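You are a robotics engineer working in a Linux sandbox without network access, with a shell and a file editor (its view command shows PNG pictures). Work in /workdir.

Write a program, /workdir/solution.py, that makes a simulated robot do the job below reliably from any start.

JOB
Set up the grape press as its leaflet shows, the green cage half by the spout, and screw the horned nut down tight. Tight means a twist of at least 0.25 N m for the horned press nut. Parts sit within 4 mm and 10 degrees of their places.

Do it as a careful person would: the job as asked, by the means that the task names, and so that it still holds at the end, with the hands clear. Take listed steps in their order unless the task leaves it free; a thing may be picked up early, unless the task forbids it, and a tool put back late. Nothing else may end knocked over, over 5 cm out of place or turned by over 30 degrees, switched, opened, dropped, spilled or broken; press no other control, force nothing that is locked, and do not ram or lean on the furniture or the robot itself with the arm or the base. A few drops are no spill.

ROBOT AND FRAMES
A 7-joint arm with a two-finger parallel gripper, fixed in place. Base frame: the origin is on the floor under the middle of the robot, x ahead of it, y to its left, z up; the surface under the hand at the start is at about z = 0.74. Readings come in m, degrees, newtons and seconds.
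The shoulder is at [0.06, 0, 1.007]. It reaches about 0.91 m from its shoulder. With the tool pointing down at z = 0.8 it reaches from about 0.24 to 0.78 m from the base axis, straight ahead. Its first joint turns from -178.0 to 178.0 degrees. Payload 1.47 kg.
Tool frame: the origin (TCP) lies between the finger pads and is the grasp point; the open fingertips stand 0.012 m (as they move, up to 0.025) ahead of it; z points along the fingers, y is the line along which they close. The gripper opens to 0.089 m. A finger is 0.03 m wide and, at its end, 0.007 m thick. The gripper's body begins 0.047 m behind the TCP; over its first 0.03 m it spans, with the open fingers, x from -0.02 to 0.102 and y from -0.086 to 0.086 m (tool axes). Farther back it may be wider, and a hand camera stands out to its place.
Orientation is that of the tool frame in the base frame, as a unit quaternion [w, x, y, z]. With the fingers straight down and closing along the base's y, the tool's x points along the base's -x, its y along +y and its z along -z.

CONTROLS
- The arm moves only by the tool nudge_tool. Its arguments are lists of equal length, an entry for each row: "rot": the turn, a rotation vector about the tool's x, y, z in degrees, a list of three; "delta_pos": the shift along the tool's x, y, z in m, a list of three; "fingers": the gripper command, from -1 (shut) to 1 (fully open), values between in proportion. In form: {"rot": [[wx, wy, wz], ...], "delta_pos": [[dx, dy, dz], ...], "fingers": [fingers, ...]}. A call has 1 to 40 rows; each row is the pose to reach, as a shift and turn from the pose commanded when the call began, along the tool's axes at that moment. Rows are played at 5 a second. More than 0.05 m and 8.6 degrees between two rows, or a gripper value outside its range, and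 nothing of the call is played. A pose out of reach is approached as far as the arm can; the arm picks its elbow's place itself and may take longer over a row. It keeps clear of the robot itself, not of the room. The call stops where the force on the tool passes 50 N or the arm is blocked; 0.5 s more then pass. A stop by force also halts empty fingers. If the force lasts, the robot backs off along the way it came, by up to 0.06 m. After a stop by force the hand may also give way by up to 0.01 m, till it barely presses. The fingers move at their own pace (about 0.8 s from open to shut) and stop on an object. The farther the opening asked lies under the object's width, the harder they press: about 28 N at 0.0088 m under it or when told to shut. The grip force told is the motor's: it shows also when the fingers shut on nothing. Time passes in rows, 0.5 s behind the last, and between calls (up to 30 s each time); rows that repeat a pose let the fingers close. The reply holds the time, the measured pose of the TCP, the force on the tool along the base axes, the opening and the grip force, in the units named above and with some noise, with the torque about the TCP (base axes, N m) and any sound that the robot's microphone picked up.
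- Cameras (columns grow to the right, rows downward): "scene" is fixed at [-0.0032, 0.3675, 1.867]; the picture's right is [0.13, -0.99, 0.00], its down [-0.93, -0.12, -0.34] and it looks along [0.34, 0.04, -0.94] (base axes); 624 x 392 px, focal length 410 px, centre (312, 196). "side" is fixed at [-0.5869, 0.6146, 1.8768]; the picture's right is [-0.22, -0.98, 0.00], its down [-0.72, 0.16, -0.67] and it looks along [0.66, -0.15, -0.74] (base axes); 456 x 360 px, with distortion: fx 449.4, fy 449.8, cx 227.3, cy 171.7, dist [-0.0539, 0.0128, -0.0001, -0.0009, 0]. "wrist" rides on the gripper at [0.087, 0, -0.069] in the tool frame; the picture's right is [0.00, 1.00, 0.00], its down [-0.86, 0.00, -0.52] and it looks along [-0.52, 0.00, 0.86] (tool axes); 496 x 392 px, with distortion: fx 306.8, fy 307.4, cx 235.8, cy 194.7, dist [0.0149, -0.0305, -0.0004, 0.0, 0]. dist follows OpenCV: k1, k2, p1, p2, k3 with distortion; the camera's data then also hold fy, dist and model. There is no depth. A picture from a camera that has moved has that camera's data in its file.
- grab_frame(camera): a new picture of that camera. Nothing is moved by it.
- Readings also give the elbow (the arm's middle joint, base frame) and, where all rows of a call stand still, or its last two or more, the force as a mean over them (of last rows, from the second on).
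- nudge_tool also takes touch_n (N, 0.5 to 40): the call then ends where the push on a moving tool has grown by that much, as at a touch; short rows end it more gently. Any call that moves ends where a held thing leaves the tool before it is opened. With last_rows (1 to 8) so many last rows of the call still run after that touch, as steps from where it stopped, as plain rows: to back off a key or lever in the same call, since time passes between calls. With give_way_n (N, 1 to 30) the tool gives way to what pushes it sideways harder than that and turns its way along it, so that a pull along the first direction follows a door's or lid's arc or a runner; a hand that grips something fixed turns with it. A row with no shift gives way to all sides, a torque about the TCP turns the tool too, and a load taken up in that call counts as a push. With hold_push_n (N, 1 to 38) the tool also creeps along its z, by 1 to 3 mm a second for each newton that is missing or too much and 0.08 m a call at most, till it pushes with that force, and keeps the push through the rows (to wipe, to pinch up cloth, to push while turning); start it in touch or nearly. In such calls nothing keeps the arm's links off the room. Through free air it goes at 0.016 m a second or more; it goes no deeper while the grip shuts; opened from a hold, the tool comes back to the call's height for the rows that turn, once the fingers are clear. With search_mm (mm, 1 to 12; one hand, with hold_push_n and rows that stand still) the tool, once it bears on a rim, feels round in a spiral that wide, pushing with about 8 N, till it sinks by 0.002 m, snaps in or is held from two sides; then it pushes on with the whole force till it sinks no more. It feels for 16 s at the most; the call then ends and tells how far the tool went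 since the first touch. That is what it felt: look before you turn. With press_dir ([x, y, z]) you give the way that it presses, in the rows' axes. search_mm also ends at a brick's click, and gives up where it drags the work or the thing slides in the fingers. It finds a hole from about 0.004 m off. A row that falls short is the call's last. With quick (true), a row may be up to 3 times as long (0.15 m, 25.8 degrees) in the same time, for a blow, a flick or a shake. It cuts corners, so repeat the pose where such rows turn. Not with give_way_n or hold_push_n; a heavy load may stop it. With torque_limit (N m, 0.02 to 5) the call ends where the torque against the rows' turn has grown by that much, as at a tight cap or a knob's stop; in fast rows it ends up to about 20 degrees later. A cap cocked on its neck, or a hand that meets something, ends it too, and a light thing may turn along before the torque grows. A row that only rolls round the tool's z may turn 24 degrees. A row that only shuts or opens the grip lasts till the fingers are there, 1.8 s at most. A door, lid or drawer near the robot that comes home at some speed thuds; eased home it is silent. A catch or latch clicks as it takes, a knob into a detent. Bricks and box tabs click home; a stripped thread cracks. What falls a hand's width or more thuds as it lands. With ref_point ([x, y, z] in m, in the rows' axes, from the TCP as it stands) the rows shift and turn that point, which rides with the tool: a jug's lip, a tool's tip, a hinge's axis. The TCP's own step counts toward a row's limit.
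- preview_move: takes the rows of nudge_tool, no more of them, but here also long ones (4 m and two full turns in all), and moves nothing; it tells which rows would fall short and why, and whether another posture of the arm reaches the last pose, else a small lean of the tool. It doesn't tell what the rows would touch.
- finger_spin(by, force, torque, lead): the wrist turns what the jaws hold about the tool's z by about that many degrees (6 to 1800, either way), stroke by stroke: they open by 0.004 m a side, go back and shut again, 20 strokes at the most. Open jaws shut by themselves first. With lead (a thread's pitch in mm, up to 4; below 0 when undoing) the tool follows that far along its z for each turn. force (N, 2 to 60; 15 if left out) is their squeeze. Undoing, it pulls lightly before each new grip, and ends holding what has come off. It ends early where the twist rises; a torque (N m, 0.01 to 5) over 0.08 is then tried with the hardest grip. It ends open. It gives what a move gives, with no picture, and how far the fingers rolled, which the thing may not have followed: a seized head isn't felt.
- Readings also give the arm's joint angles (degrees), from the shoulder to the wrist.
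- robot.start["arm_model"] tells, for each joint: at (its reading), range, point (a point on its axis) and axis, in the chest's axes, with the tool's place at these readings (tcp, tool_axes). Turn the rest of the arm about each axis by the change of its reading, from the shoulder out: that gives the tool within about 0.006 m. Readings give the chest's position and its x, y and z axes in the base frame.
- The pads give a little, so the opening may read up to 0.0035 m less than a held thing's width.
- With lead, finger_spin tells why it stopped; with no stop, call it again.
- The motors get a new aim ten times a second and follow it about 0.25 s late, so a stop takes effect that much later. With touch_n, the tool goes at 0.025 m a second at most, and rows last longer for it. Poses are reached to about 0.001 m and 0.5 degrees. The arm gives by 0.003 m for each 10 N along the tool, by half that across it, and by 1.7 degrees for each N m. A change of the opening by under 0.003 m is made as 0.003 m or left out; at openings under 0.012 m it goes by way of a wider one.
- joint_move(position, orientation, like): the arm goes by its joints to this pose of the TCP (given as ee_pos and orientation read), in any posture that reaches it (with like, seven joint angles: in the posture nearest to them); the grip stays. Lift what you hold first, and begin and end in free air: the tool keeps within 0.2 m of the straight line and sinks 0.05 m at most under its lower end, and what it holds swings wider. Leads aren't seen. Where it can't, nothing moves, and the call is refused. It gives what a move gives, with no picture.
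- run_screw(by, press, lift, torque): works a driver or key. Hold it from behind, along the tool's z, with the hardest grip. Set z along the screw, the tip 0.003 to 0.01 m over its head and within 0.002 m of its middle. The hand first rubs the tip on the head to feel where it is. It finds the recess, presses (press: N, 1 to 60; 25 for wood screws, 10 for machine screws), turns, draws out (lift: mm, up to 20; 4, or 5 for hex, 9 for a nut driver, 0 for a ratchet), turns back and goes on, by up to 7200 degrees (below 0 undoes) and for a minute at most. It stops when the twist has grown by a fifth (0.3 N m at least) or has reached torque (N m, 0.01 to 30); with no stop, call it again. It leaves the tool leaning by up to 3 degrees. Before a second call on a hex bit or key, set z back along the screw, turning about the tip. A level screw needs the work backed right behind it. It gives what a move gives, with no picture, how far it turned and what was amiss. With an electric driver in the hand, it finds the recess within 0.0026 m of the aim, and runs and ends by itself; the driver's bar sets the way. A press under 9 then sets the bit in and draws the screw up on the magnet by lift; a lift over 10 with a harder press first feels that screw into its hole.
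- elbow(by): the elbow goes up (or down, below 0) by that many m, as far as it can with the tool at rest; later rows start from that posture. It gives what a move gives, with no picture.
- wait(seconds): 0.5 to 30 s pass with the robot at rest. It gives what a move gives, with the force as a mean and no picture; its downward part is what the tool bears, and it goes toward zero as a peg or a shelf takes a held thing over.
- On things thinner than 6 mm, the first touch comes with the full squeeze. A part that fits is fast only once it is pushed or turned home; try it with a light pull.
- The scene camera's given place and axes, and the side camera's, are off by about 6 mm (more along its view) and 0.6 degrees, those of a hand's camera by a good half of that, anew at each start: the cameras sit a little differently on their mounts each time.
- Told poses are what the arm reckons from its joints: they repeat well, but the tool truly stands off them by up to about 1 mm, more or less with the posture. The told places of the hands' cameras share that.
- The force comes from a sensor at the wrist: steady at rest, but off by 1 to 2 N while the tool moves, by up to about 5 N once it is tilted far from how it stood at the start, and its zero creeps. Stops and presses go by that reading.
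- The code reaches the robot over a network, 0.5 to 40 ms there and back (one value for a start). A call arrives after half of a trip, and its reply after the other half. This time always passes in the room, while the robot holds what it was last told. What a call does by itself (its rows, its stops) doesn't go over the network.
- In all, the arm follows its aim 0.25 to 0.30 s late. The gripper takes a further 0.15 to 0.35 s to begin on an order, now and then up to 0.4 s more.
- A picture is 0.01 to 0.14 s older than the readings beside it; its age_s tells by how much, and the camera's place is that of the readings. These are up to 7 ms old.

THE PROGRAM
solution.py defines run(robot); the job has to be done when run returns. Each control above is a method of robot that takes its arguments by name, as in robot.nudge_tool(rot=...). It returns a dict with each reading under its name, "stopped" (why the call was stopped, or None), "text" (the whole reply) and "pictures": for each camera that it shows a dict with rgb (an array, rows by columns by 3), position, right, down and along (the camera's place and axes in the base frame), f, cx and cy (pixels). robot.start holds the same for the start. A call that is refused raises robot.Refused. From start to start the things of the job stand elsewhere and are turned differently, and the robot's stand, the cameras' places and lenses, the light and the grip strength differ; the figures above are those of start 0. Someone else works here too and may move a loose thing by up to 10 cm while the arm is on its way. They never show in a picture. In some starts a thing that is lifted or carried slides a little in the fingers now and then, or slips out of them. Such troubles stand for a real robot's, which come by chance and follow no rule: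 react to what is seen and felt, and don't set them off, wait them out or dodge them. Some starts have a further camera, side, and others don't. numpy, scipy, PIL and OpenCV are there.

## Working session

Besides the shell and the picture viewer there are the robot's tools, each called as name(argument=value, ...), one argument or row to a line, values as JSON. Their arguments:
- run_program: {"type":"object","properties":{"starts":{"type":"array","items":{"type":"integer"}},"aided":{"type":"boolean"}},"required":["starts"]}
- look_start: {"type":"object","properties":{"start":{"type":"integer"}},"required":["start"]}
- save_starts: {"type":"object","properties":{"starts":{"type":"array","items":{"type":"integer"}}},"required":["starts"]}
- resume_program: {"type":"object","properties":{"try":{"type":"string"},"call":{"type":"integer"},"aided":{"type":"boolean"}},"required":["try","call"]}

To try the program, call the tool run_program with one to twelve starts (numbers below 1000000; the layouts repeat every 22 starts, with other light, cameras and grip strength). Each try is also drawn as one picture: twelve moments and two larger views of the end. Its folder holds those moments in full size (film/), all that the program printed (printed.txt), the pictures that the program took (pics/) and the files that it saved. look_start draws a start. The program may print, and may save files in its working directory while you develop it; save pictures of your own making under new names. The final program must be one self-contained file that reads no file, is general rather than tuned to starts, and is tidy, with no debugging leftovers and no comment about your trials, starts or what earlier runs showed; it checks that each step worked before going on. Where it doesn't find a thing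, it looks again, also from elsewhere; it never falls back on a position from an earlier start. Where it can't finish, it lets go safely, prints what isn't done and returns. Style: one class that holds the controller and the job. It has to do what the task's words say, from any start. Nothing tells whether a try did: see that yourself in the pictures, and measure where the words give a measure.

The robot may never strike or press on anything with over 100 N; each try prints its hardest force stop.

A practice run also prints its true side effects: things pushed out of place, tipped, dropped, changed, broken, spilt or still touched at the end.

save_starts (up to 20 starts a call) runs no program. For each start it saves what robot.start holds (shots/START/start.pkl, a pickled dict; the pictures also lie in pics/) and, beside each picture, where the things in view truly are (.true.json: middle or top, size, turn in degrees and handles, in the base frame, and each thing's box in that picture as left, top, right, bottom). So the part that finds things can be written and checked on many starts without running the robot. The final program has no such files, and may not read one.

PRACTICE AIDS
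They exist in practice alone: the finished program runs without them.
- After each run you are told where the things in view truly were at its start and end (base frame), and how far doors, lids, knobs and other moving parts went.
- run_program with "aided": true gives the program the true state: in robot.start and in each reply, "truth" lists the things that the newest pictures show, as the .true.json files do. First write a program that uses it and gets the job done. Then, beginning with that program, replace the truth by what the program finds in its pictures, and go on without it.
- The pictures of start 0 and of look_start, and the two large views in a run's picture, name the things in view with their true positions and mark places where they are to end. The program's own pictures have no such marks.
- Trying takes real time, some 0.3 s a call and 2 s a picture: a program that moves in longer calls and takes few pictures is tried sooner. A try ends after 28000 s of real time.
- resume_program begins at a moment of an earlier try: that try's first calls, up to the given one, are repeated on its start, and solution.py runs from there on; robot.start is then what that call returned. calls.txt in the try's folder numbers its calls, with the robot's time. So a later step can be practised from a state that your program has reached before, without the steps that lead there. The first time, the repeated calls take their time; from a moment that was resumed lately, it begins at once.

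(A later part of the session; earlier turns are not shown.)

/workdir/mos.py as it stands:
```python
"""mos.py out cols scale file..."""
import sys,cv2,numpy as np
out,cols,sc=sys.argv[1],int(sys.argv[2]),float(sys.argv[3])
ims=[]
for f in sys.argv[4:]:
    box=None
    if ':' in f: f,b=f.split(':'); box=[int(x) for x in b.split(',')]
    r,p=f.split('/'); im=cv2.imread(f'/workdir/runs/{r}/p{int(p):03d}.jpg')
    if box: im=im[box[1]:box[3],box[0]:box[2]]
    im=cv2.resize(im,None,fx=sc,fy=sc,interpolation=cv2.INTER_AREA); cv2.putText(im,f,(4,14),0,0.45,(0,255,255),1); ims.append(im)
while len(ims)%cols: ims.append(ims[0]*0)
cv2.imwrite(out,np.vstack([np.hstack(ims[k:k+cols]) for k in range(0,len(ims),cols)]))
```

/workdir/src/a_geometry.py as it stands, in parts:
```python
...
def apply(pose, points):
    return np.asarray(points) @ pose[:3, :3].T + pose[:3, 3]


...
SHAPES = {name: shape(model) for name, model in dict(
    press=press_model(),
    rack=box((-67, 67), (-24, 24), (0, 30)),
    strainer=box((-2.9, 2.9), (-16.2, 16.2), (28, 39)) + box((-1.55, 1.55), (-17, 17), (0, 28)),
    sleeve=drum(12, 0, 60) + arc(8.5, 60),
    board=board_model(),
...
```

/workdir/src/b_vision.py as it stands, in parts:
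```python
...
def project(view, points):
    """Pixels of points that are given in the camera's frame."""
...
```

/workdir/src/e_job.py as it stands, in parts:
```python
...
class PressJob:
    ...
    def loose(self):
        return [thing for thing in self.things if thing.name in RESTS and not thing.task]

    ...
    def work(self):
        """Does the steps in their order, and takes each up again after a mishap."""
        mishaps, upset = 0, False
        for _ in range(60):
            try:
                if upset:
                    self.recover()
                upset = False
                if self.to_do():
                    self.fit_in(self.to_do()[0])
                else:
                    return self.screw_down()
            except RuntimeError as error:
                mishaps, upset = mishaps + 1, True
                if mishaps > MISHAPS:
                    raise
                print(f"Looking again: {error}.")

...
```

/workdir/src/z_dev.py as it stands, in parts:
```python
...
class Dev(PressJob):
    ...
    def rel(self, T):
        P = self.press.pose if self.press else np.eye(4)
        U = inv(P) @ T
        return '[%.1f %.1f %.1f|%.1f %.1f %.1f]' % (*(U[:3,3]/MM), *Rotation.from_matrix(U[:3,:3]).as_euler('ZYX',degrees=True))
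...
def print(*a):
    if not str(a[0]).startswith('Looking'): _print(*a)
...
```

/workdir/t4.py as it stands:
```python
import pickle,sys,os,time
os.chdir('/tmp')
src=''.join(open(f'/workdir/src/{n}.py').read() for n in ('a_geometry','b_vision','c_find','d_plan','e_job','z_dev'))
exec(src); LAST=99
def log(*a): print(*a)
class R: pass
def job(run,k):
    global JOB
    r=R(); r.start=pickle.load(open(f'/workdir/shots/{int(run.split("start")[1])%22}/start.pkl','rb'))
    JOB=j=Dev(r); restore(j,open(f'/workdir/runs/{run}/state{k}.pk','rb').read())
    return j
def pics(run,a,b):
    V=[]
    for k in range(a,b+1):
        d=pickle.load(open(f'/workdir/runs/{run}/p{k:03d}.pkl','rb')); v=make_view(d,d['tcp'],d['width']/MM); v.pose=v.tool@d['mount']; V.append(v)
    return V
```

```bash
cd /workdir && sed -i 's/for _ in range(60):/for _ in range(90):/' src/e_job.py && SALT=1 python3 build.py dev
```

```text
(no output)
```

run_program(
  starts=[12,13,14,15],
)

```text
start 12: the program ran to its end; ended at 13 s after 1 calls; force stops 0; side effects: none; picture: runs/031_start12/film.png
truly, at the start (base frame, m): black-banded cage half middle [0.272, 0.655, 0.781], turned -45.0 degrees; green-banded cage half middle [0.144, 0.602, 0.781], turned -48.0 degrees; half-moon board middle [0.606, 0.399, 0.756], turned -64.0 degrees; half-moon board middle [0.779, 0.317, 0.756], turned -65.0 degrees; press block middle [0.449, 0.312, 0.752], turned 51.0 degrees; press block middle [0.455, 0.25, 0.752], turned 45.0 degrees; press block middle [0.535, 0.26, 0.752], turned 44.0 degrees; press block middle [0.562, 0.179, 0.752], turned 39.0 degrees; press block middle [0.621, 0.144, 0.752], turned 43.0 degrees; press block middle [0.743, 0.157, 0.752],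 turned 49.0 degrees; spindle sleeve middle [0.325, 0.183, 0.77], turned -45.0 degrees; red pressure plate middle [0.233, 0.436, 0.75], turned -58.0 degrees; brass thrust ring middle [0.174, 0.341, 0.744], turned -65.0 degrees; cage pin middle [0.428, 0.144, 0.779], turned -45.0 degrees; cage pin middle [0.459, 0.114, 0.779], turned -45.0 degrees; brass spout strainer middle [0.495, 0.078, 0.775], turned 45.0 degrees
truly, at the end (base frame, m): black-banded cage half middle [0.272, 0.655, 0.781], turned -45.0 degrees; green-banded cage half middle [0.144, 0.602, 0.781], turned -48.0 degrees; half-moon board middle [0.606, 0.399, 0.756], turned -64.0 degrees; half-moon board middle [0.779, 0.317, 0.756], turned -65.0 degrees; press block middle [0.449, 0.312, 0.752], turned 51.0 degrees; press block middle [0.455, 0.25, 0.752], turned 45.0 degrees; press block middle [0.535, 0.26, 0.752], turned 44.0 degrees; press block middle [0.562, 0.179, 0.752], turned 39.0 degrees; press block middle [0.621, 0.144, 0.752], turned 43.0 degrees; press block middle [0.743, 0.157, 0.752], turned 49.0 degrees; spindle sleeve middle [0.325, 0.183, 0.77], turned -45.0 degrees; red pressure plate middle [0.233, 0.436, 0.75], turned -58.0 degrees; brass thrust ring middle [0.174, 0.341, 0.744], turned -65.0 degrees; cage pin middle [0.428, 0.144, 0.779], turned -45.0 degrees; cage pin middle [0.459, 0.114, 0.779], turned -45.0 degrees; brass spout strainer middle [0.495, 0.078, 0.775], turned 45.0 degrees
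failed: the hand did not get to its place (out of reach)

start 13: the program ran to its end; ended at 13 s after 1 calls; force stops 0; side effects: none; picture: runs/031_start13/film.png
truly, at the start (base frame, m): black-banded cage half middle [0.298, 0.648, 0.781], turned -55.0 degrees; green-banded cage half middle [0.155, 0.571, 0.781], turned -38.0 degrees; half-moon board middle [0.538, 0.437, 0.756], turned -68.0 degrees; half-moon board middle [0.688, 0.304, 0.756], turned -69.0 degrees; press block middle [0.272, 0.302, 0.752], turned 73.0 degrees; press block middle [0.437, 0.276, 0.752], turned 59.0 degrees; press block middle [0.531, 0.254, 0.752], turned 41.0 degrees; press block middle [0.581, 0.221, 0.752], turned 41.0 degrees; press block middle [0.617, 0.162, 0.752], turned 25.0 degrees; press block middle [0.731, 0.147, 0.752], turned 31.0 degrees; spindle sleeve middle [0.308, 0.2, 0.77], turned -25.0 degrees; red pressure plate middle [0.079, 0.468, 0.75], turned -16.0 degrees; brass thrust ring middle [0.22, 0.412, 0.744], turned -12.0 degrees; cage pin middle [0.428, 0.144, 0.779], turned -45.0 degrees; cage pin middle [0.459, 0.114, 0.779], turned -45.0 degrees; brass spout strainer middle [0.495, 0.078, 0.775], turned 45.0 degrees
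truly, at the end (base frame, m): black-banded cage half middle [0.298, 0.648, 0.781], turned -55.0 degrees; green-banded cage half middle [0.155, 0.571, 0.781], turned -38.0 degrees; half-moon board middle [0.538, 0.437, 0.756], turned -68.0 degrees; half-moon board middle [0.688, 0.304, 0.756], turned -69.0 degrees; press block middle [0.272, 0.302, 0.752], turned 73.0 degrees; press block middle [0.437, 0.276, 0.752], turned 59.0 degrees; press block middle [0.531, 0.254, 0.752], turned 41.0 degrees; press block middle [0.581, 0.221, 0.752], turned 41.0 degrees; press block middle [0.617, 0.162, 0.752], turned 25.0 degrees; press block middle [0.731, 0.147, 0.752], turned 31.0 degrees; spindle sleeve middle [0.308, 0.2, 0.77], turned -25.0 degrees; red pressure plate middle [0.079, 0.468, 0.75], turned -16.0 degrees; brass thrust ring middle [0.22, 0.412, 0.744], turned -12.0 degrees; cage pin middle [0.428, 0.144, 0.779], turned -45.0 degrees; cage pin middle [0.459, 0.114, 0.779], turned -45.0 degrees; brass spout strainer middle [0.495, 0.078, 0.775], turned 45.0 degrees
failed: the hand did not get to its place (out of reach)

start 14: the program ran to its end; ended at 13 s after 1 calls; force stops 0; side effects: none; picture: runs/031_start14/film.png
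truly, at the start (base frame, m): black-banded cage half middle [0.324, 0.65, 0.781], turned -26.0 degrees; green-banded cage half middle [0.144, 0.569, 0.781], turned -44.0 degrees; half-moon board middle [0.536, 0.42, 0.756], turned -31.0 degrees; half-moon board middle [0.728, 0.208, 0.756], turned -39.0 degrees; press block middle [0.42, 0.298, 0.752], turned 55.0 degrees; press block middle [0.49, 0.259, 0.752], turned 36.0 degrees; press block middle [0.522, 0.204, 0.752], turned 52.0 degrees; press block middle [0.555, 0.165, 0.752], turned 52.0 degrees; press block middle [0.617, 0.292, 0.752], turned 36.0 degrees; press block middle [0.631, 0.1, 0.752], turned 32.0 degrees; spindle sleeve middle [0.316, 0.205, 0.77], turned -13.0 degrees; red pressure plate middle [0.091, 0.451, 0.75], turned -44.0 degrees; brass thrust ring middle [0.223, 0.421, 0.744], turned -15.0 degrees; cage pin middle [0.428, 0.144, 0.779], turned -45.0 degrees; cage pin middle [0.459, 0.114, 0.779], turned -45.0 degrees; brass spout strainer middle [0.495, 0.078, 0.775], turned 45.0 degrees
truly, at the end (base frame, m): black-banded cage half middle [0.324, 0.65, 0.781], turned -26.0 degrees; green-banded cage half middle [0.144, 0.569, 0.781], turned -44.0 degrees; half-moon board middle [0.536, 0.42, 0.756], turned -31.0 degrees; half-moon board middle [0.728, 0.208, 0.756], turned -39.0 degrees; press block middle [0.42, 0.298, 0.752], turned 55.0 degrees; press block middle [0.49, 0.259, 0.752], turned 36.0 degrees; press block middle [0.522, 0.204, 0.752], turned 52.0 degrees; press block middle [0.555, 0.165, 0.752], turned 52.0 degrees; press block middle [0.617, 0.292, 0.752], turned 36.0 degrees; press block middle [0.631, 0.1, 0.752], turned 32.0 degrees; spindle sleeve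 middle [0.316, 0.205, 0.77], turned -13.0 degrees; red pressure plate middle [0.091, 0.451, 0.75], turned -44.0 degrees; brass thrust ring middle [0.223, 0.421, 0.744], turned -15.0 degrees; cage pin middle [0.428, 0.144, 0.779], turned -45.0 degrees; cage pin middle [0.459, 0.114, 0.779], turned -45.0 degrees; brass spout strainer middle [0.495, 0.078, 0.775], turned 45.0 degrees
failed: the hand did not get to its place (out of reach)

start 15: the program ran to its end; ended at 13 s after 1 calls; force stops 0; side effects: none; picture: runs/031_start15/film.png
truly, at the start (base frame, m): black-banded cage half middle [0.284, 0.683, 0.781], turned -56.0 degrees; green-banded cage half middle [0.178, 0.568, 0.781], turned -38.0 degrees; half-moon board middle [0.567, 0.419, 0.756], turned -46.0 degrees; half-moon board middle [0.745, 0.288, 0.756], turned -77.0 degrees; press block middle [0.466, 0.363, 0.752], turned 63.0 degrees; press block middle [0.503, 0.305, 0.752], turned 43.0 degrees; press block middle [0.493, 0.218, 0.752], turned 52.0 degrees; press block middle [0.544, 0.168, 0.752], turned 48.0 degrees; press block middle [0.626, 0.159, 0.752], turned 32.0 degrees; press block middle [0.707, 0.119, 0.752], turned 82.0 degrees; spindle sleeve middle [0.353, 0.256, 0.77], turned -11.0 degrees; red pressure plate middle [0.069, 0.48, 0.75], turned -45.0 degrees; brass thrust ring middle [0.184, 0.396, 0.744], turned -21.0 degrees; cage pin middle [0.428, 0.144, 0.779], turned -45.0 degrees; cage pin middle [0.459, 0.114, 0.779], turned -45.0 degrees; brass spout strainer middle [0.495, 0.078, 0.775], turned 45.0 degrees
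truly, at the end (base frame, m): black-banded cage half middle [0.284, 0.683, 0.781], turned -56.0 degrees; green-banded cage half middle [0.178, 0.568, 0.781], turned -38.0 degrees; half-moon board middle [0.567, 0.419, 0.756], turned -46.0 degrees; half-moon board middle [0.745, 0.288, 0.756], turned -77.0 degrees; press block middle [0.466, 0.363, 0.752], turned 63.0 degrees; press block middle [0.503, 0.305, 0.752], turned 43.0 degrees; press block middle [0.493, 0.218, 0.752], turned 52.0 degrees; press block middle [0.544, 0.168, 0.752], turned 48.0 degrees; press block middle [0.626, 0.159, 0.752], turned 32.0 degrees; press block middle [0.707, 0.119, 0.752], turned 82.0 degrees; spindle sleeve middle [0.353, 0.256, 0.77], turned -11.0 degrees; red pressure plate middle [0.069, 0.48, 0.75], turned -45.0 degrees; brass thrust ring middle [0.184, 0.396, 0.744], turned -21.0 degrees; cage pin middle [0.428, 0.144, 0.779], turned -45.0 degrees; cage pin middle [0.459, 0.114, 0.779], turned -45.0 degrees; brass spout strainer middle [0.495, 0.078, 0.775], turned 45.0 degrees
failed: the hand did not get to its place (out of reach)
```

```bash
cd /workdir; python3 sm.py 031
```

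```text
Traceback (most recent call last):
  File "/workdir/sm.py", line 17, in <module>
    if 'dropped' not in err: out.append(f'\n  s{step}@{at} p{pic} {l[:90]}')
                                                       ^^
NameError: name 'at' is not defined
```

run_program(
  starts=[12,13,14,15],
)

```text
start 12: the program ran to its end; ended at 1779 s after 860 calls; force stops 0; side effects: none; picture: runs/032_start12/film.png
truly, at the start (base frame, m): black-banded cage half middle [0.272, 0.655, 0.781], turned -45.0 degrees; green-banded cage half middle [0.144, 0.602, 0.781], turned -48.0 degrees; half-moon board middle [0.606, 0.399, 0.756], turned -64.0 degrees; half-moon board middle [0.779, 0.317, 0.756], turned -65.0 degrees; press block middle [0.449, 0.312, 0.752], turned 51.0 degrees; press block middle [0.455, 0.25, 0.752], turned 45.0 degrees; press block middle [0.535, 0.26, 0.752], turned 44.0 degrees; press block middle [0.562, 0.179, 0.752], turned 39.0 degrees; press block middle [0.621, 0.144, 0.752], turned 43.0 degrees; press block middle [0.743, 0.157, 0.752], turned 49.0 degrees; spindle sleeve middle [0.325, 0.183, 0.77], turned -45.0 degrees; red pressure plate middle [0.233, 0.436, 0.75], turned -58.0 degrees; brass thrust ring middle [0.174, 0.341, 0.744], turned -65.0 degrees; cage pin middle [0.428, 0.144, 0.779], turned -45.0 degrees; cage pin middle [0.459, 0.114, 0.779], turned -45.0 degrees; brass spout strainer middle [0.495, 0.078, 0.775], turned 45.0 degrees
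truly, at the end (base frame, m): black-banded cage half middle [0.395, 0.622, 0.785], turned 134.0 degrees; green-banded cage half middle [0.144, 0.602, 0.781], turned -48.0 degrees; half-moon board middle [0.4, 0.47, 0.792], turned -45.0 degrees; half-moon board middle [0.351, 0.421, 0.792], turned 135.0 degrees; press block middle [0.356, 0.466, 0.802], turned -132.0 degrees; press block middle [0.396, 0.426, 0.802], turned -139.0 degrees; press block middle [0.393, 0.465, 0.826], turned 135.0 degrees; press block middle [0.357, 0.427, 0.826], turned 135.0 degrees; press block middle [0.357, 0.464, 0.85], turned 45.0 degrees; press block middle [0.395, 0.427, 0.85], turned -135.0 degrees; spindle sleeve middle [0.375, 0.445, 0.806], turned 60.0 degrees; red pressure plate middle [0.374, 0.445, 0.872], turned 135.0 degrees; brass thrust ring middle [0.375, 0.446, 0.886], turned -109.0 degrees; cage pin middle [0.428, 0.144, 0.779], turned -45.0 degrees; cage pin middle [0.459, 0.114, 0.779], turned -45.0 degrees; brass spout strainer middle [0.292, 0.362, 0.796], turned 135.0 degrees
gave up 10: no way was found to take the black

start 13: the program ran to its end; ended at 6492 s after 2679 calls; force stops 0; side effects: none; picture: runs/032_start13/film.png
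truly, at the start (base frame, m): black-banded cage half middle [0.298, 0.648, 0.781], turned -55.0 degrees; green-banded cage half middle [0.155, 0.571, 0.781], turned -38.0 degrees; half-moon board middle [0.538, 0.437, 0.756], turned -68.0 degrees; half-moon board middle [0.688, 0.304, 0.756], turned -69.0 degrees; press block middle [0.272, 0.302, 0.752], turned 73.0 degrees; press block middle [0.437, 0.276, 0.752], turned 59.0 degrees; press block middle [0.531, 0.254, 0.752], turned 41.0 degrees; press block middle [0.581, 0.221, 0.752], turned 41.0 degrees; press block middle [0.617, 0.162, 0.752], turned 25.0 degrees; press block middle [0.731, 0.147, 0.752], turned 31.0 degrees; spindle sleeve middle [0.308, 0.2, 0.77], turned -25.0 degrees; red pressure plate middle [0.079, 0.468, 0.75], turned -16.0 degrees; brass thrust ring middle [0.22, 0.412, 0.744], turned -12.0 degrees; cage pin middle [0.428, 0.144, 0.779], turned -45.0 degrees; cage pin middle [0.459, 0.114, 0.779], turned -45.0 degrees; brass spout strainer middle [0.495, 0.078, 0.775], turned 45.0 degrees
truly, at the end (base frame, m): black-banded cage half middle [0.311, 0.637, 0.781], turned -45.0 degrees; green-banded cage half middle [0.155, 0.571, 0.781], turned -38.0 degrees; half-moon board middle [0.4, 0.47, 0.793], turned -45.0 degrees; half-moon board middle [0.351, 0.421, 0.793], turned 135.0 degrees; press block middle [0.32, 0.499, 0.798], turned -135.0 degrees; press block middle [0.396, 0.426, 0.802], turned 41.0 degrees; press block middle [0.531, 0.254, 0.752], turned 41.0 degrees; press block middle [0.58, 0.221, 0.752], turned 41.0 degrees; press block middle [0.617, 0.162, 0.752], turned 25.0 degrees; press block middle [0.731, 0.147, 0.752], turned 31.0 degrees; spindle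 sleeve middle [0.375, 0.445, 0.806], turned -28.0 degrees; red pressure plate middle [0.079, 0.468, 0.75], turned -16.0 degrees; brass thrust ring middle [0.22, 0.412, 0.744], turned -12.0 degrees; cage pin middle [0.428, 0.144, 0.779], turned -45.0 degrees; cage pin middle [0.459, 0.114, 0.779], turned -45.0 degrees; brass spout strainer middle [0.291, 0.361, 0.796], turned -45.0 degrees
Not done: block of layer 1, block of layer 2, block of layer 2, block of layer 3, block of layer 3, black cage half, green cage half, first pin, second pin, pressure plate, thrust ring, horned nut, tightening the nut.

start 14: the program ran to its end; ended at 2337 s after 1061 calls; force stops 0; side effects: none; picture: runs/032_start14/film.png
truly, at the start (base frame, m): black-banded cage half middle [0.324, 0.65, 0.781], turned -26.0 degrees; green-banded cage half middle [0.144, 0.569, 0.781], turned -44.0 degrees; half-moon board middle [0.536, 0.42, 0.756], turned -31.0 degrees; half-moon board middle [0.728, 0.208, 0.756], turned -39.0 degrees; press block middle [0.42, 0.298, 0.752], turned 55.0 degrees; press block middle [0.49, 0.259, 0.752], turned 36.0 degrees; press block middle [0.522, 0.204, 0.752], turned 52.0 degrees; press block middle [0.555, 0.165, 0.752], turned 52.0 degrees; press block middle [0.617, 0.292, 0.752], turned 36.0 degrees; press block middle [0.631, 0.1, 0.752], turned 32.0 degrees; spindle sleeve middle [0.316, 0.205, 0.77], turned -13.0 degrees; red pressure plate middle [0.091, 0.451, 0.75], turned -44.0 degrees; brass thrust ring middle [0.223, 0.421, 0.744], turned -15.0 degrees; cage pin middle [0.428, 0.144, 0.779], turned -45.0 degrees; cage pin middle [0.459, 0.114, 0.779], turned -45.0 degrees; brass spout strainer middle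 [0.495, 0.078, 0.775], turned 45.0 degrees
truly, at the end (base frame, m): black-banded cage half middle [0.402, 0.47, 0.817], turned 135.0 degrees; green-banded cage half middle [0.35, 0.419, 0.817], turned -45.0 degrees; half-moon board middle [0.504, 0.474, 0.777], turned -77.0 degrees; half-moon board middle [0.4, 0.471, 0.793], turned -45.0 degrees; press block middle [0.42, 0.298, 0.752], turned 55.0 degrees; press block middle [0.564, 0.301, 0.752], turned 36.0 degrees; press block middle [0.522, 0.204, 0.752], turned 52.0 degrees; press block middle [0.555, 0.165, 0.752], turned 52.0 degrees; press block middle [0.617, 0.292, 0.752], turned 36.0 degrees; press block middle [0.631, 0.1, 0.752], turned 32.0 degrees; spindle sleeve middle [0.375, 0.446, 0.806], turned -109.0 degrees; red pressure plate middle [0.09, 0.451, 0.75], turned -44.0 degrees; brass thrust ring middle [0.234, 0.426, 0.744], turned -12.0 degrees; cage pin middle [0.444, 0.377, 0.833], turned -180.0 degrees; cage pin middle [0.307, 0.513, 0.833], turned -126.0 degrees; brass spout strainer middle [0.292, 0.363, 0.795], turned 135.0 degrees
gave up 3: no way was found to take the board

start 15: the program ran to its end; ended at 1130 s after 557 calls; force stops 0; side effects: none; picture: runs/032_start15/film.png
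truly, at the start (base frame, m): black-banded cage half middle [0.284, 0.683, 0.781], turned -56.0 degrees; green-banded cage half middle [0.178, 0.568, 0.781], turned -38.0 degrees; half-moon board middle [0.567, 0.419, 0.756], turned -46.0 degrees; half-moon board middle [0.745, 0.288, 0.756], turned -77.0 degrees; press block middle [0.466, 0.363, 0.752], turned 63.0 degrees; press block middle [0.503, 0.305, 0.752], turned 43.0 degrees; press block middle [0.493, 0.218, 0.752], turned 52.0 degrees; press block middle [0.544, 0.168, 0.752], turned 48.0 degrees; press block middle [0.626, 0.159, 0.752], turned 32.0 degrees; press block middle [0.707, 0.119, 0.752], turned 82.0 degrees; spindle sleeve middle [0.353, 0.256, 0.77], turned -11.0 degrees; red pressure plate middle [0.069, 0.48, 0.75], turned -45.0 degrees; brass thrust ring middle [0.184, 0.396, 0.744], turned -21.0 degrees; cage pin middle [0.428, 0.144, 0.779], turned -45.0 degrees; cage pin middle [0.459, 0.114, 0.779], turned -45.0 degrees; brass spout strainer middle [0.495, 0.078, 0.775], turned 45.0 degrees
truly, at the end (base frame, m): black-banded cage half middle [0.402, 0.473, 0.817], turned 133.0 degrees; green-banded cage half middle [0.332, 0.422, 0.822], turned -50.0 degrees; half-moon board middle [0.507, 0.474, 0.777], turned -78.0 degrees; half-moon board middle [0.4, 0.47, 0.793], turned -45.0 degrees; press block middle [0.375, 0.233, 0.752], turned -105.0 degrees; press block middle [0.504, 0.304, 0.752], turned 41.0 degrees; press block middle [0.493, 0.218, 0.752], turned 52.0 degrees; press block middle [0.544, 0.168, 0.752], turned 48.0 degrees; press block middle [0.626, 0.159, 0.752], turned 32.0 degrees; press block middle [0.707, 0.119, 0.752], turned 82.0 degrees; spindle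 sleeve middle [0.376, 0.446, 0.806], turned -11.0 degrees; red pressure plate middle [0.069, 0.48, 0.75], turned -45.0 degrees; brass thrust ring middle [0.184, 0.396, 0.744], turned -21.0 degrees; cage pin middle [0.428, 0.144, 0.779], turned -45.0 degrees; cage pin middle [0.459, 0.114, 0.779], turned -45.0 degrees; brass spout strainer middle [0.29, 0.362, 0.795], turned -45.0 degrees
gave up 3: no way was found to take the board
gave up 11: no way was found to take the green
```

```bash
cd /workdir; python3 sm.py 032
```

```text
032_start12 last step 16 | 
  s0@42 DROP strainer [163 342 51|-85 0 -0]; hunt strainer 0.95 (0.77; next 0.54) at [156 343 32|-55 85 26] pics 20 centre [164. 343.]; s0 staged; 
  s2@197 DROP board [-81 145 21|160 0 0]; hunt board 0.98 (0.66; next 0.52) at [-82 135 -0|159 -0 0] pics 46 centre [-114.  157.]; s3 staged; 
  s3@261 DROP board [-146 340 26|140 4 1]; hunt board 1.05 (0.74; next 0.54) at [-153 334 -0|131 0 1] pics 57 centre [-174.  363.]; 
  s7@414 DROP block [82 212 21|-127 -0 -0]; hunt block 1.18 (0.81; next 0.48) at [85 195 -0|-118 -0 -0] pics 84 centre [ 82. 213.]; 
  s9@510 DROP block [-14 101 72|-0 0 -0]; hunt block 1.20 (0.83; next 0.26) at [23 185 -0|149 -0 -0] pics 102 centre [-14. 101.]; 
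  s10@570 DROP black [-48 -133 131|160 0 -0]; hunt black 0.52 (0.47; next 0.03) at [-180 -115 81|87 81 88] pics 113 centre [ -84. -121.]; hunt block 0.44 (0.45; next 0.28) at [-147 -51 7|178 -0 -8] pics 113 centre [0. 0.]; hunt block 0.44 (0.45; next 0.28) at [-147 -51 7|178 -0 -8] pics 113 centre [0. 0.]; hunt black 0.70 (0.54; next 0.02) at [-98 -116 82|87 81 -91] pics 127 centre [ -84. -121.]; hunt black -0.00 (0.23; next -0.05) at [9 -265 83|-0 1 178] pics 127 centre [ 120. -330.]; hunt black -0.04 (0.12; next -0.06) at [-125 -247 81|160 0 -179] pics 127 centre [ -70. -330.]; hunt black 0.74 (0.57; next 0.03) at [-98 -117 81|90 82 -88] pics 127 centre [ -90. -170.]; hunt black -0.02 (0.15; next -0.07) at [-13 -12 83|-53 0 179] pics 127 centre [130. -90.]; hunt black -0.00 (0.13; next -0.00) at [59 261 83|147 86 146] pics 127 centre [140. 110.]; hunt black -0.01 (0.14; next -0.05) at [140 276 79|-124 87 54] pics 127 centre [-20. 190.]; hunt black -0.02 (0.16; next -0.03) at [156 308 78|-124 70 54] pics 127 centre [-50. 350.]; hunt black 0.03 (0.20; next 0.00) at [145 279 81|-88 87 -89] pics 127 centre [130. 330.]; 
  s10@644 p127 ! plan: no way was found to take the black; hunt block 0.35 (0.35; next 0.29) at [-127 -74 19|178 3 -4] pics 131 centre [0. 0.]; hunt block 0.35 (0.35; next 0.29) at [-127 -74 19|178 3 -4] pics 131 centre [0. 0.]; 
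  s10@659 p131 ! plan: no way was found to take the black; GAVE UP 10; hunt block 0.29 (0.28; next 0.29) at [-133 -78 8|176 -3 0] pics 135 centre [0. 0.]; hunt block 0.29 (0.28; next 0.29) at [-133 -78 8|176 -3 0] pics 135 centre [0. 0.]; s14 staged; 
  s14@674 DROP plate [115 -125 23|-71 -0 -0]; hunt plate 1.16 (0.80; next 0.02) at [113 -130 0|-75 -0 0] pics 141 centre [ 115. -126.]; 
  s15@737 DROP ring [183 -52 21|86 0 -0]; hunt ring 1.28 (0.86; next 0.37) at [181 -51 -0|-40 0 0] pics 152 centre [184. -53.]; hunt block 0.09 (0.00; next 0.08) at [-101 76 49|-45 90 0] pics 152 centre [0. 0.]; s16 staged; 
  s16@799 DROP nut [167 -240 23|-130 -10 -1]; hunt nut 0.87 (0.64; next 0.00) at [165 -243 -0|-133 -0 0] pics 163 centre [ 170. -238.]; hunt block 0.09 (0.24; next 0.09) at [14 -83 -0|168 -1 -5] pics 163 centre [0. 0.]; hunt block 0.09 (0.24; next 0.09) at [14 -83 -0|168 -1 -5] pics 163 centre [0. 0.]
032_start13 last step 5 | s1 slide 15/1; 
  s2@106 DROP board [-18 6 117|177 -0 0]; hunt board 1.03 (0.74; next 0.74) at [-15 -3 35|178 -0 -0] pics 30 centre [-53.   8.]; 
  s3@169 DROP board [-72 275 40|145 12 -7]; hunt board 1.09 (0.73; next 0.63) at [-71 269 -0|144 0 0] pics 42 centre [-104.  294.]; 
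  s5@265 DROP block [57 -62 139|-16 -0 -0]; hunt block 1.01 (0.83; next 0.26) at [0 -68 48|-179 0 -40] pics 59 centre [ 57. -63.]; s5 staged; s5 staged; s5 staged; s5 staged; s5 staged; s5 staged; s5 staged; s5 staged; s5 staged; s5 staged; s5 staged; s5 staged; s5 staged; s5 staged; s5 staged; s5 staged; s5 staged; s5 staged; s5 staged; s5 staged; s5 staged; s5 staged; s5 staged; s5 staged; s5 staged; s5 staged; s5 staged; s5 staged; s5 staged; s5 staged; s5 staged; s5 staged; s5 staged; s5 staged; s5 staged; s5 staged; s5 staged; s5 staged; s5 staged; s5 staged; s5 staged; s5 staged; s5 staged; s5 staged; s5 staged; s5 staged; s5 staged; s5 staged; s5 staged; s5 staged; s5 staged; s5 staged; s5 slide 12/1; s5 staged; s5 staged; s5 staged; s5 staged; s5 staged; s5 staged; s5 staged; s5 staged; s5 staged; s5 staged; s5 staged; s5 staged; s5 staged; s5 staged; s5 staged; s5 staged; s5 staged; s5 staged; s5 staged; s5 staged; s5 staged; s5 staged; s5 staged; s5 staged; s5 staged; s5 staged; s5 staged; s5 staged; s5 staged; s5 staged
032_start14 last step 13 | 
  s0@42 DROP strainer [135 231 51|-80 0 -0]; hunt block 1.12 (0.80; next 0.65) at [-30 235 -1|170 -0 -0] pics 20 centre [136. 232.]; hunt strainer 1.08 (0.79; next 0.56) at [139 216 1|-82 82 -7] pics 20 centre [136. 232.]; s0 staged; 
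  s1@165 DROP sleeve [38 43 133|150 0 1]; hunt sleeve 1.25 (0.86; next 0.53) at [33 38 36|-27 0 -0] pics 41 centre [39. 44.]; 
  s2@228 DROP board [-59 110 72|-171 -0 0]; hunt board 0.58 (0.47; next 0.33) at [-95 60 72|150 58 -175] pics 52 centre [-94. 105.]; hunt board 0.59 (0.47; next 0.28) at [-95 58 70|146 57 178] pics 66 centre [-94. 105.]; hunt board 0.09 (0.27; next -0.02) at [62 -248 52|1 29 179] pics 66 centre [ 120. -330.]; hunt board 0.16 (0.34; next 0.11) at [-137 -227 66|-113 61 -116] pics 66 centre [ -70. -330.]; hunt board 0.14 (0.31; next 0.09) at [-187 -66 66|-123 58 -126] pics 66 centre [ -90. -170.]; hunt board 0.13 (0.35; next 0.01) at [259 -101 -2|-0 -20 -2] pics 66 centre [130. -90.]; hunt board 0.01 (0.18; next -0.01) at [68 67 55|53 28 -172] pics 66 centre [140. 110.]; hunt board 0.50 (0.40; next 0.23) at [-95 58 69|148 52 -178] pics 66 centre [-20. 190.]; hunt board 0.14 (0.30; next 0.08) at [-49 416 5|-172 -1 -1] pics 66 centre [-50. 350.]; hunt board 0.02 (0.19; next 0.01) at [54 336 38|-82 -1 -179] pics 66 centre [130. 330.]; 
  s3@335 p72 ! plan: no way was found to take the board; 
  s3@351 p76 ! plan: no way was found to take the board; GAVE UP 3; s10 slide 8/0; 
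  s11@395 DROP green [31 -108 72|0 0 0]; hunt green 0.91 (0.73; next 0.12) at [140 -92 81|-93 84 -92] pics 91 centre [  69. -108.]; s11 staged; 
  s11@427 p92 ! grasp: the green is not where it was; s11 staged; 
  s11@448 p97 ! grasp: the fingers closed to 15 mm on the green; s11 staged; 
  s11@474 p102 ! grasp: the green is not where it was; s11 staged; 
  s11@495 p107 ! grasp: the fingers closed to 15 mm on the green; s11 staged; 
  s11@521 p112 ! grasp: the green is not where it was; s11 staged; s11 slide 6/1; 
  s11@542 p121 ! fit_in: the green did not stay as it was put; hunt green 0.85 (0.69; next 0.44) at [79 -195 -0|59 -0 0] pics 125 centre [  91. -180.]; hunt ring 0.98 (0.86; next 0.14) at [112 -86 -0|10 2 -0] pics 125 centre [  91. -180.]; 
  s13@648 DROP pin [173 38 21|-178 -1 -0]; hunt pin 0.54 (0.53; next 0.45) at [213 -7 8|173 87 -0] pics 141 centre [174.  39.]; hunt black 0.31 (0.50; next 0.12) at [-0 0 35|15 0 -0] pics 141 centre [0. 0.]; hunt pin 0.64 (0.48; next 0.56) at [243 -12 0|174 86 -0] pics 155 centre [174.  39.]; hunt pin 0.16 (0.27; next 0.12) at [50 -348 2|-80 88 0] pics 155 centre [ 120. -330.]; hunt pin 0.19 (0.27; next 0.17) at [50 -325 2|-80 87 -0] pics 155 centre [ -70. -330.]; hunt pin 0.47 (0.48; next 0.34) at [-208 -65 5|-94 84 0] pics 155 centre [ -90. -170.]; hunt pin 0.55 (0.46; next 0.54) at [244 -3 4|176 87 0] pics 155 centre [130. -90.]; hunt pin 0.56 (0.56; next 0.40) at [213 -6 9|175 87 -0] pics 155 centre [140. 110.]; hunt pin 0.38 (0.48; next 0.38) at [-204 129 2|90 81 0] pics 155 centre [-20. 190.]; hunt pin 0.21 (0.34; next 0.18) at [40 276 36|7 89 -0] pics 155 centre [-50. 350.]; hunt pin 0.29 (0.34; next 0.28) at [44 317 25|4 86 -0] pics 155 centre [130. 330.]; s13 staged; 
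  s13@722 p156 ! grasp: the fingers closed to 16 mm on the pin; s13 staged; 
  s13@748 p161 ! grasp: the fingers closed to 16 mm on the pin; hunt pin 0.54 (0.51; next 0.52) at [213 -7 8|177 84 -0] pics 165 centre [204.  -9.]; hunt pin 0.56 (0.54; next 0.54) at [212 -7 8|178 85 0] pics 179 centre [204.  -9.]; hunt pin 0.17 (0.25; next 0.16) at [50 -255 2|-80 87 0] pics 179 centre [ 120. -330.]; hunt pin 0.19 (0.27; next 0.15) at [51 -326 2|-81 87 -0] pics 179 centre [ -70. -330.]; hunt pin 0.44 (0.48; next 0.41) at [-207 -65 6|-94 80 0] pics 179 centre [ -90. -170.]; hunt pin 0.56 (0.55; next 0.46) at [212 -9 8|175 84 0] pics 179 centre [130. -90.]; hunt pin 0.57 (0.56; next 0.34) at [212 -7 9|178 86 -0] pics 179 centre [140. 110.]; hunt pin 0.40 (0.49; next 0.40) at [-204 128 3|90 82 0] pics 179 centre [-20. 190.]; hunt pin 0.21 (0.33; next 0.12) at [40 276 36|6 89 -0] pics 179 centre [-50. 350.]; hunt pin 0.26 (0.37; next 0.19) at [40 274 26|-177 88 180] pics 179 centre [130. 330.]; s13 staged; 
  s13@816 p180 ! grasp: the pin is not where it was; hunt black 0.16 (0.44; next 0.15) at [-0 0 36|15 0 0] pics 184 centre [0. 0.]; s13 staged; 
  s13@837 p185 ! grasp: the fingers closed to 0 mm on the pin; hunt black 0.22 (0.47; next 0.08) at [-0 0 35|15 -0 0] pics 189 centre [0. 0.]; s13 staged; 
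  s13@863 p190 ! grasp: the pin is not where it was; s13 staged; 
  s13@884 p195 ! grasp: the pin is not where it was; s13 staged; 
  s13@905 p200 ! grasp: the pin is not where it was; hunt black 0.12 (0.30; next 0.07) at [-7 3 114|15 -1 178] pics 204 centre [0. 0.]; s13 staged; 
  s13@926 p205 ! grasp: the fingers closed to 0 mm on the pin; hunt pin 0.54 (0.48; next 0.35) at [246 -23 -0|169 84 -0] pics 209 centre [177.  -4.]; hunt black 0.24 (0.46; next 0.08) at [-0 0 35|15 -0 0] pics 209 centre [0. 0.]; hunt pin 0.48 (0.37; next 0.34) at [247 -14 2|179 87 -0] pics 223 centre [177.  -4.]; hunt pin 0.18 (0.25; next 0.14) at [59 -224 2|-102 87 0] pics 223 centre [ 120. -330.]; hunt pin 0.17 (0.27; next 0.13) at [51 -326 2|-81 88 -0] pics 223 centre [ -70. -330.]; hunt pin 0.50 (0.59; next 0.48) at [-210 -74 4|-91 89 0] pics 223 centre [ -90. -170.]; hunt pin 0.62 (0.44; next 0.56) at [246 -19 1|171 85 0] pics 223 centre [130. -90.]; hunt pin 0.62 (0.49; next 0.54) at [246 -24 4|170 86 -0] pics 223 centre [140. 110.]; hunt pin 0.37 (0.46; next 0.36) at [-203 128 3|91 83 -0] pics 223 centre [-20. 190.]; hunt pin 0.19 (0.31; next 0.12) at [40 276 36|6 89 -0] pics 223 centre [-50. 350.]; hunt pin 0.31 (0.36; next 0.31) at [39 274 26|-177 88 180] pics 223 centre [130. 330.]; s13 staged
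032_start15 last step 11 | 
  s0@42 DROP strainer [145 322 51|-65 0 -0]; hunt strainer 0.92 (0.77; next 0.35) at [137 315 23|-165 79 6] pics 20 centre [146. 323.]; 
  s2@181 DROP board [-54 91 72|179 0 -0]; hunt board 0.94 (0.75; next 0.22) at [-93 63 63|147 55 180] pics 44 centre [-88.  91.]; s2 staged; s3 staged; 
  s3@276 DROP block [0 125 83|-171 1 2]; hunt block 1.10 (0.87; next 0.27) at [31 163 -0|174 0 -4] pics 61 centre [  0. 126.]; s3 staged; 
  s3@337 p66 ! plan: no way was found to take the board; 
  s3@353 p70 ! plan: no way was found to take the board; GAVE UP 3; 
  s10@368 DROP black [-124 -159 21|53 0 -0]; hunt black 0.72 (0.58; next 0.38) at [-131 -177 81|57 -0 -180] pics 80 centre [-103. -129.]; 
  s11@453 DROP green [18 -27 83|1 -0 0]; hunt green 0.41 (0.44; next 0.37) at [11 -7 123|13 1 176] pics 99 centre [ 56. -27.]; hunt green 0.49 (0.49; next 0.33) at [10 -13 41|13 1 -3] pics 113 centre [ 56. -27.]; hunt green 0.03 (0.22; next -0.03) at [0 -3 36|0 1 -1] pics 113 centre [ 120. -330.]; hunt green 0.01 (0.25; next -0.06) at [3 -1 35|-7 3 -2] pics 113 centre [ -70. -330.]; hunt green 0.07 (0.23; next 0.06) at [9 -17 118|-92 -0 -179] pics 113 centre [ -90. -170.]; hunt green 0.53 (0.50; next 0.28) at [11 -7 123|-4 0 175] pics 113 centre [130. -90.]; hunt green 0.49 (0.50; next 0.42) at [9 -13 42|13 1 -3] pics 113 centre [140. 110.]; hunt green -0.02 (0.18; next -0.03) at [0 -0 38|0 0 0] pics 113 centre [-20. 190.]; hunt green -0.01 (0.21; next -0.03) at [-3 -0 35|-6 -5 0] pics 113 centre [-50. 350.]; hunt green -0.02 (0.18; next -0.05) at [-0 -0 39|0 1 0] pics 113 centre [130. 330.]; 
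  s11@527 p113 ! plan: no way was found to take the green; 
  s11@542 p117 ! plan: no way was found to take the green; GAVE UP 11
```

```bash
cd /workdir && python3 mos.py v/a.png 3 0.42 032_start12/128 032_start13/57 032_start14/73 032_start15/114 032_start14/139 032_start14/156
```

```text
(no output)
```

View /workdir/v/a.png

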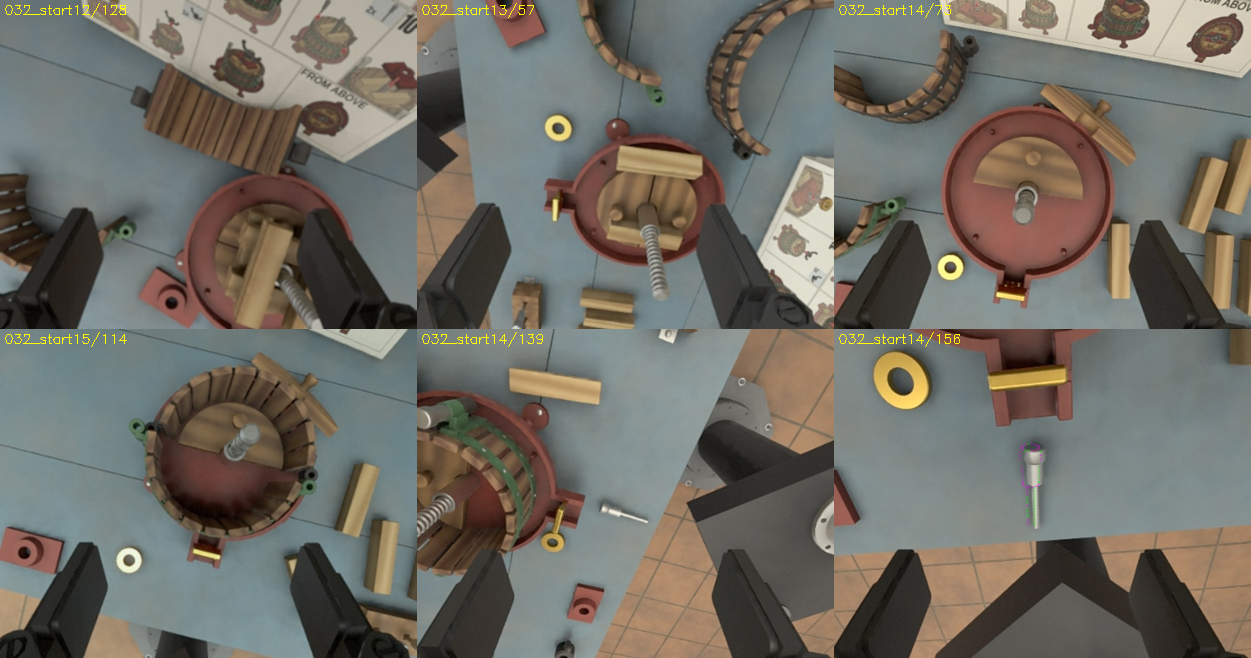

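```bash
cd /workdir && cat > t12.py <<'E'
exec(open('/workdir/t4.py').read())
j=job('032_start14','c722'); pin=[t for t in j.loose() if t.name=='pin'][0]; print(j.rel(pin.pose))
V=pics('032_start14',138,141)+pics('032_start14',156,156)+pics('032_start14',161,161)
ims=[]
for v in V:
    u=project(v,apply(inv(v.pose)@pin.pose,[SHAPES['pin'].middle]))[0].astype(int); r=50
    if (u<0).any() or u[0]>496 or u[1]>392: continue
    im=np.pad(v.raw[...,::-1],((r,r),(r,r),(0,0)))[u[1]:u[1]+2*r,u[0]:u[0]+2*r]
    ims.append(cv2.resize(im,None,fx=4,fy=4,interpolation=cv2.INTER_CUBIC))
cv2.imwrite('/workdir/v/a.png',np.hstack([ims[1],ims[2],ims[-2]]))
E
python3 t12.py
```

```text
[243.5 -12.8 3.1|174.8 86.0 -0.0]
```

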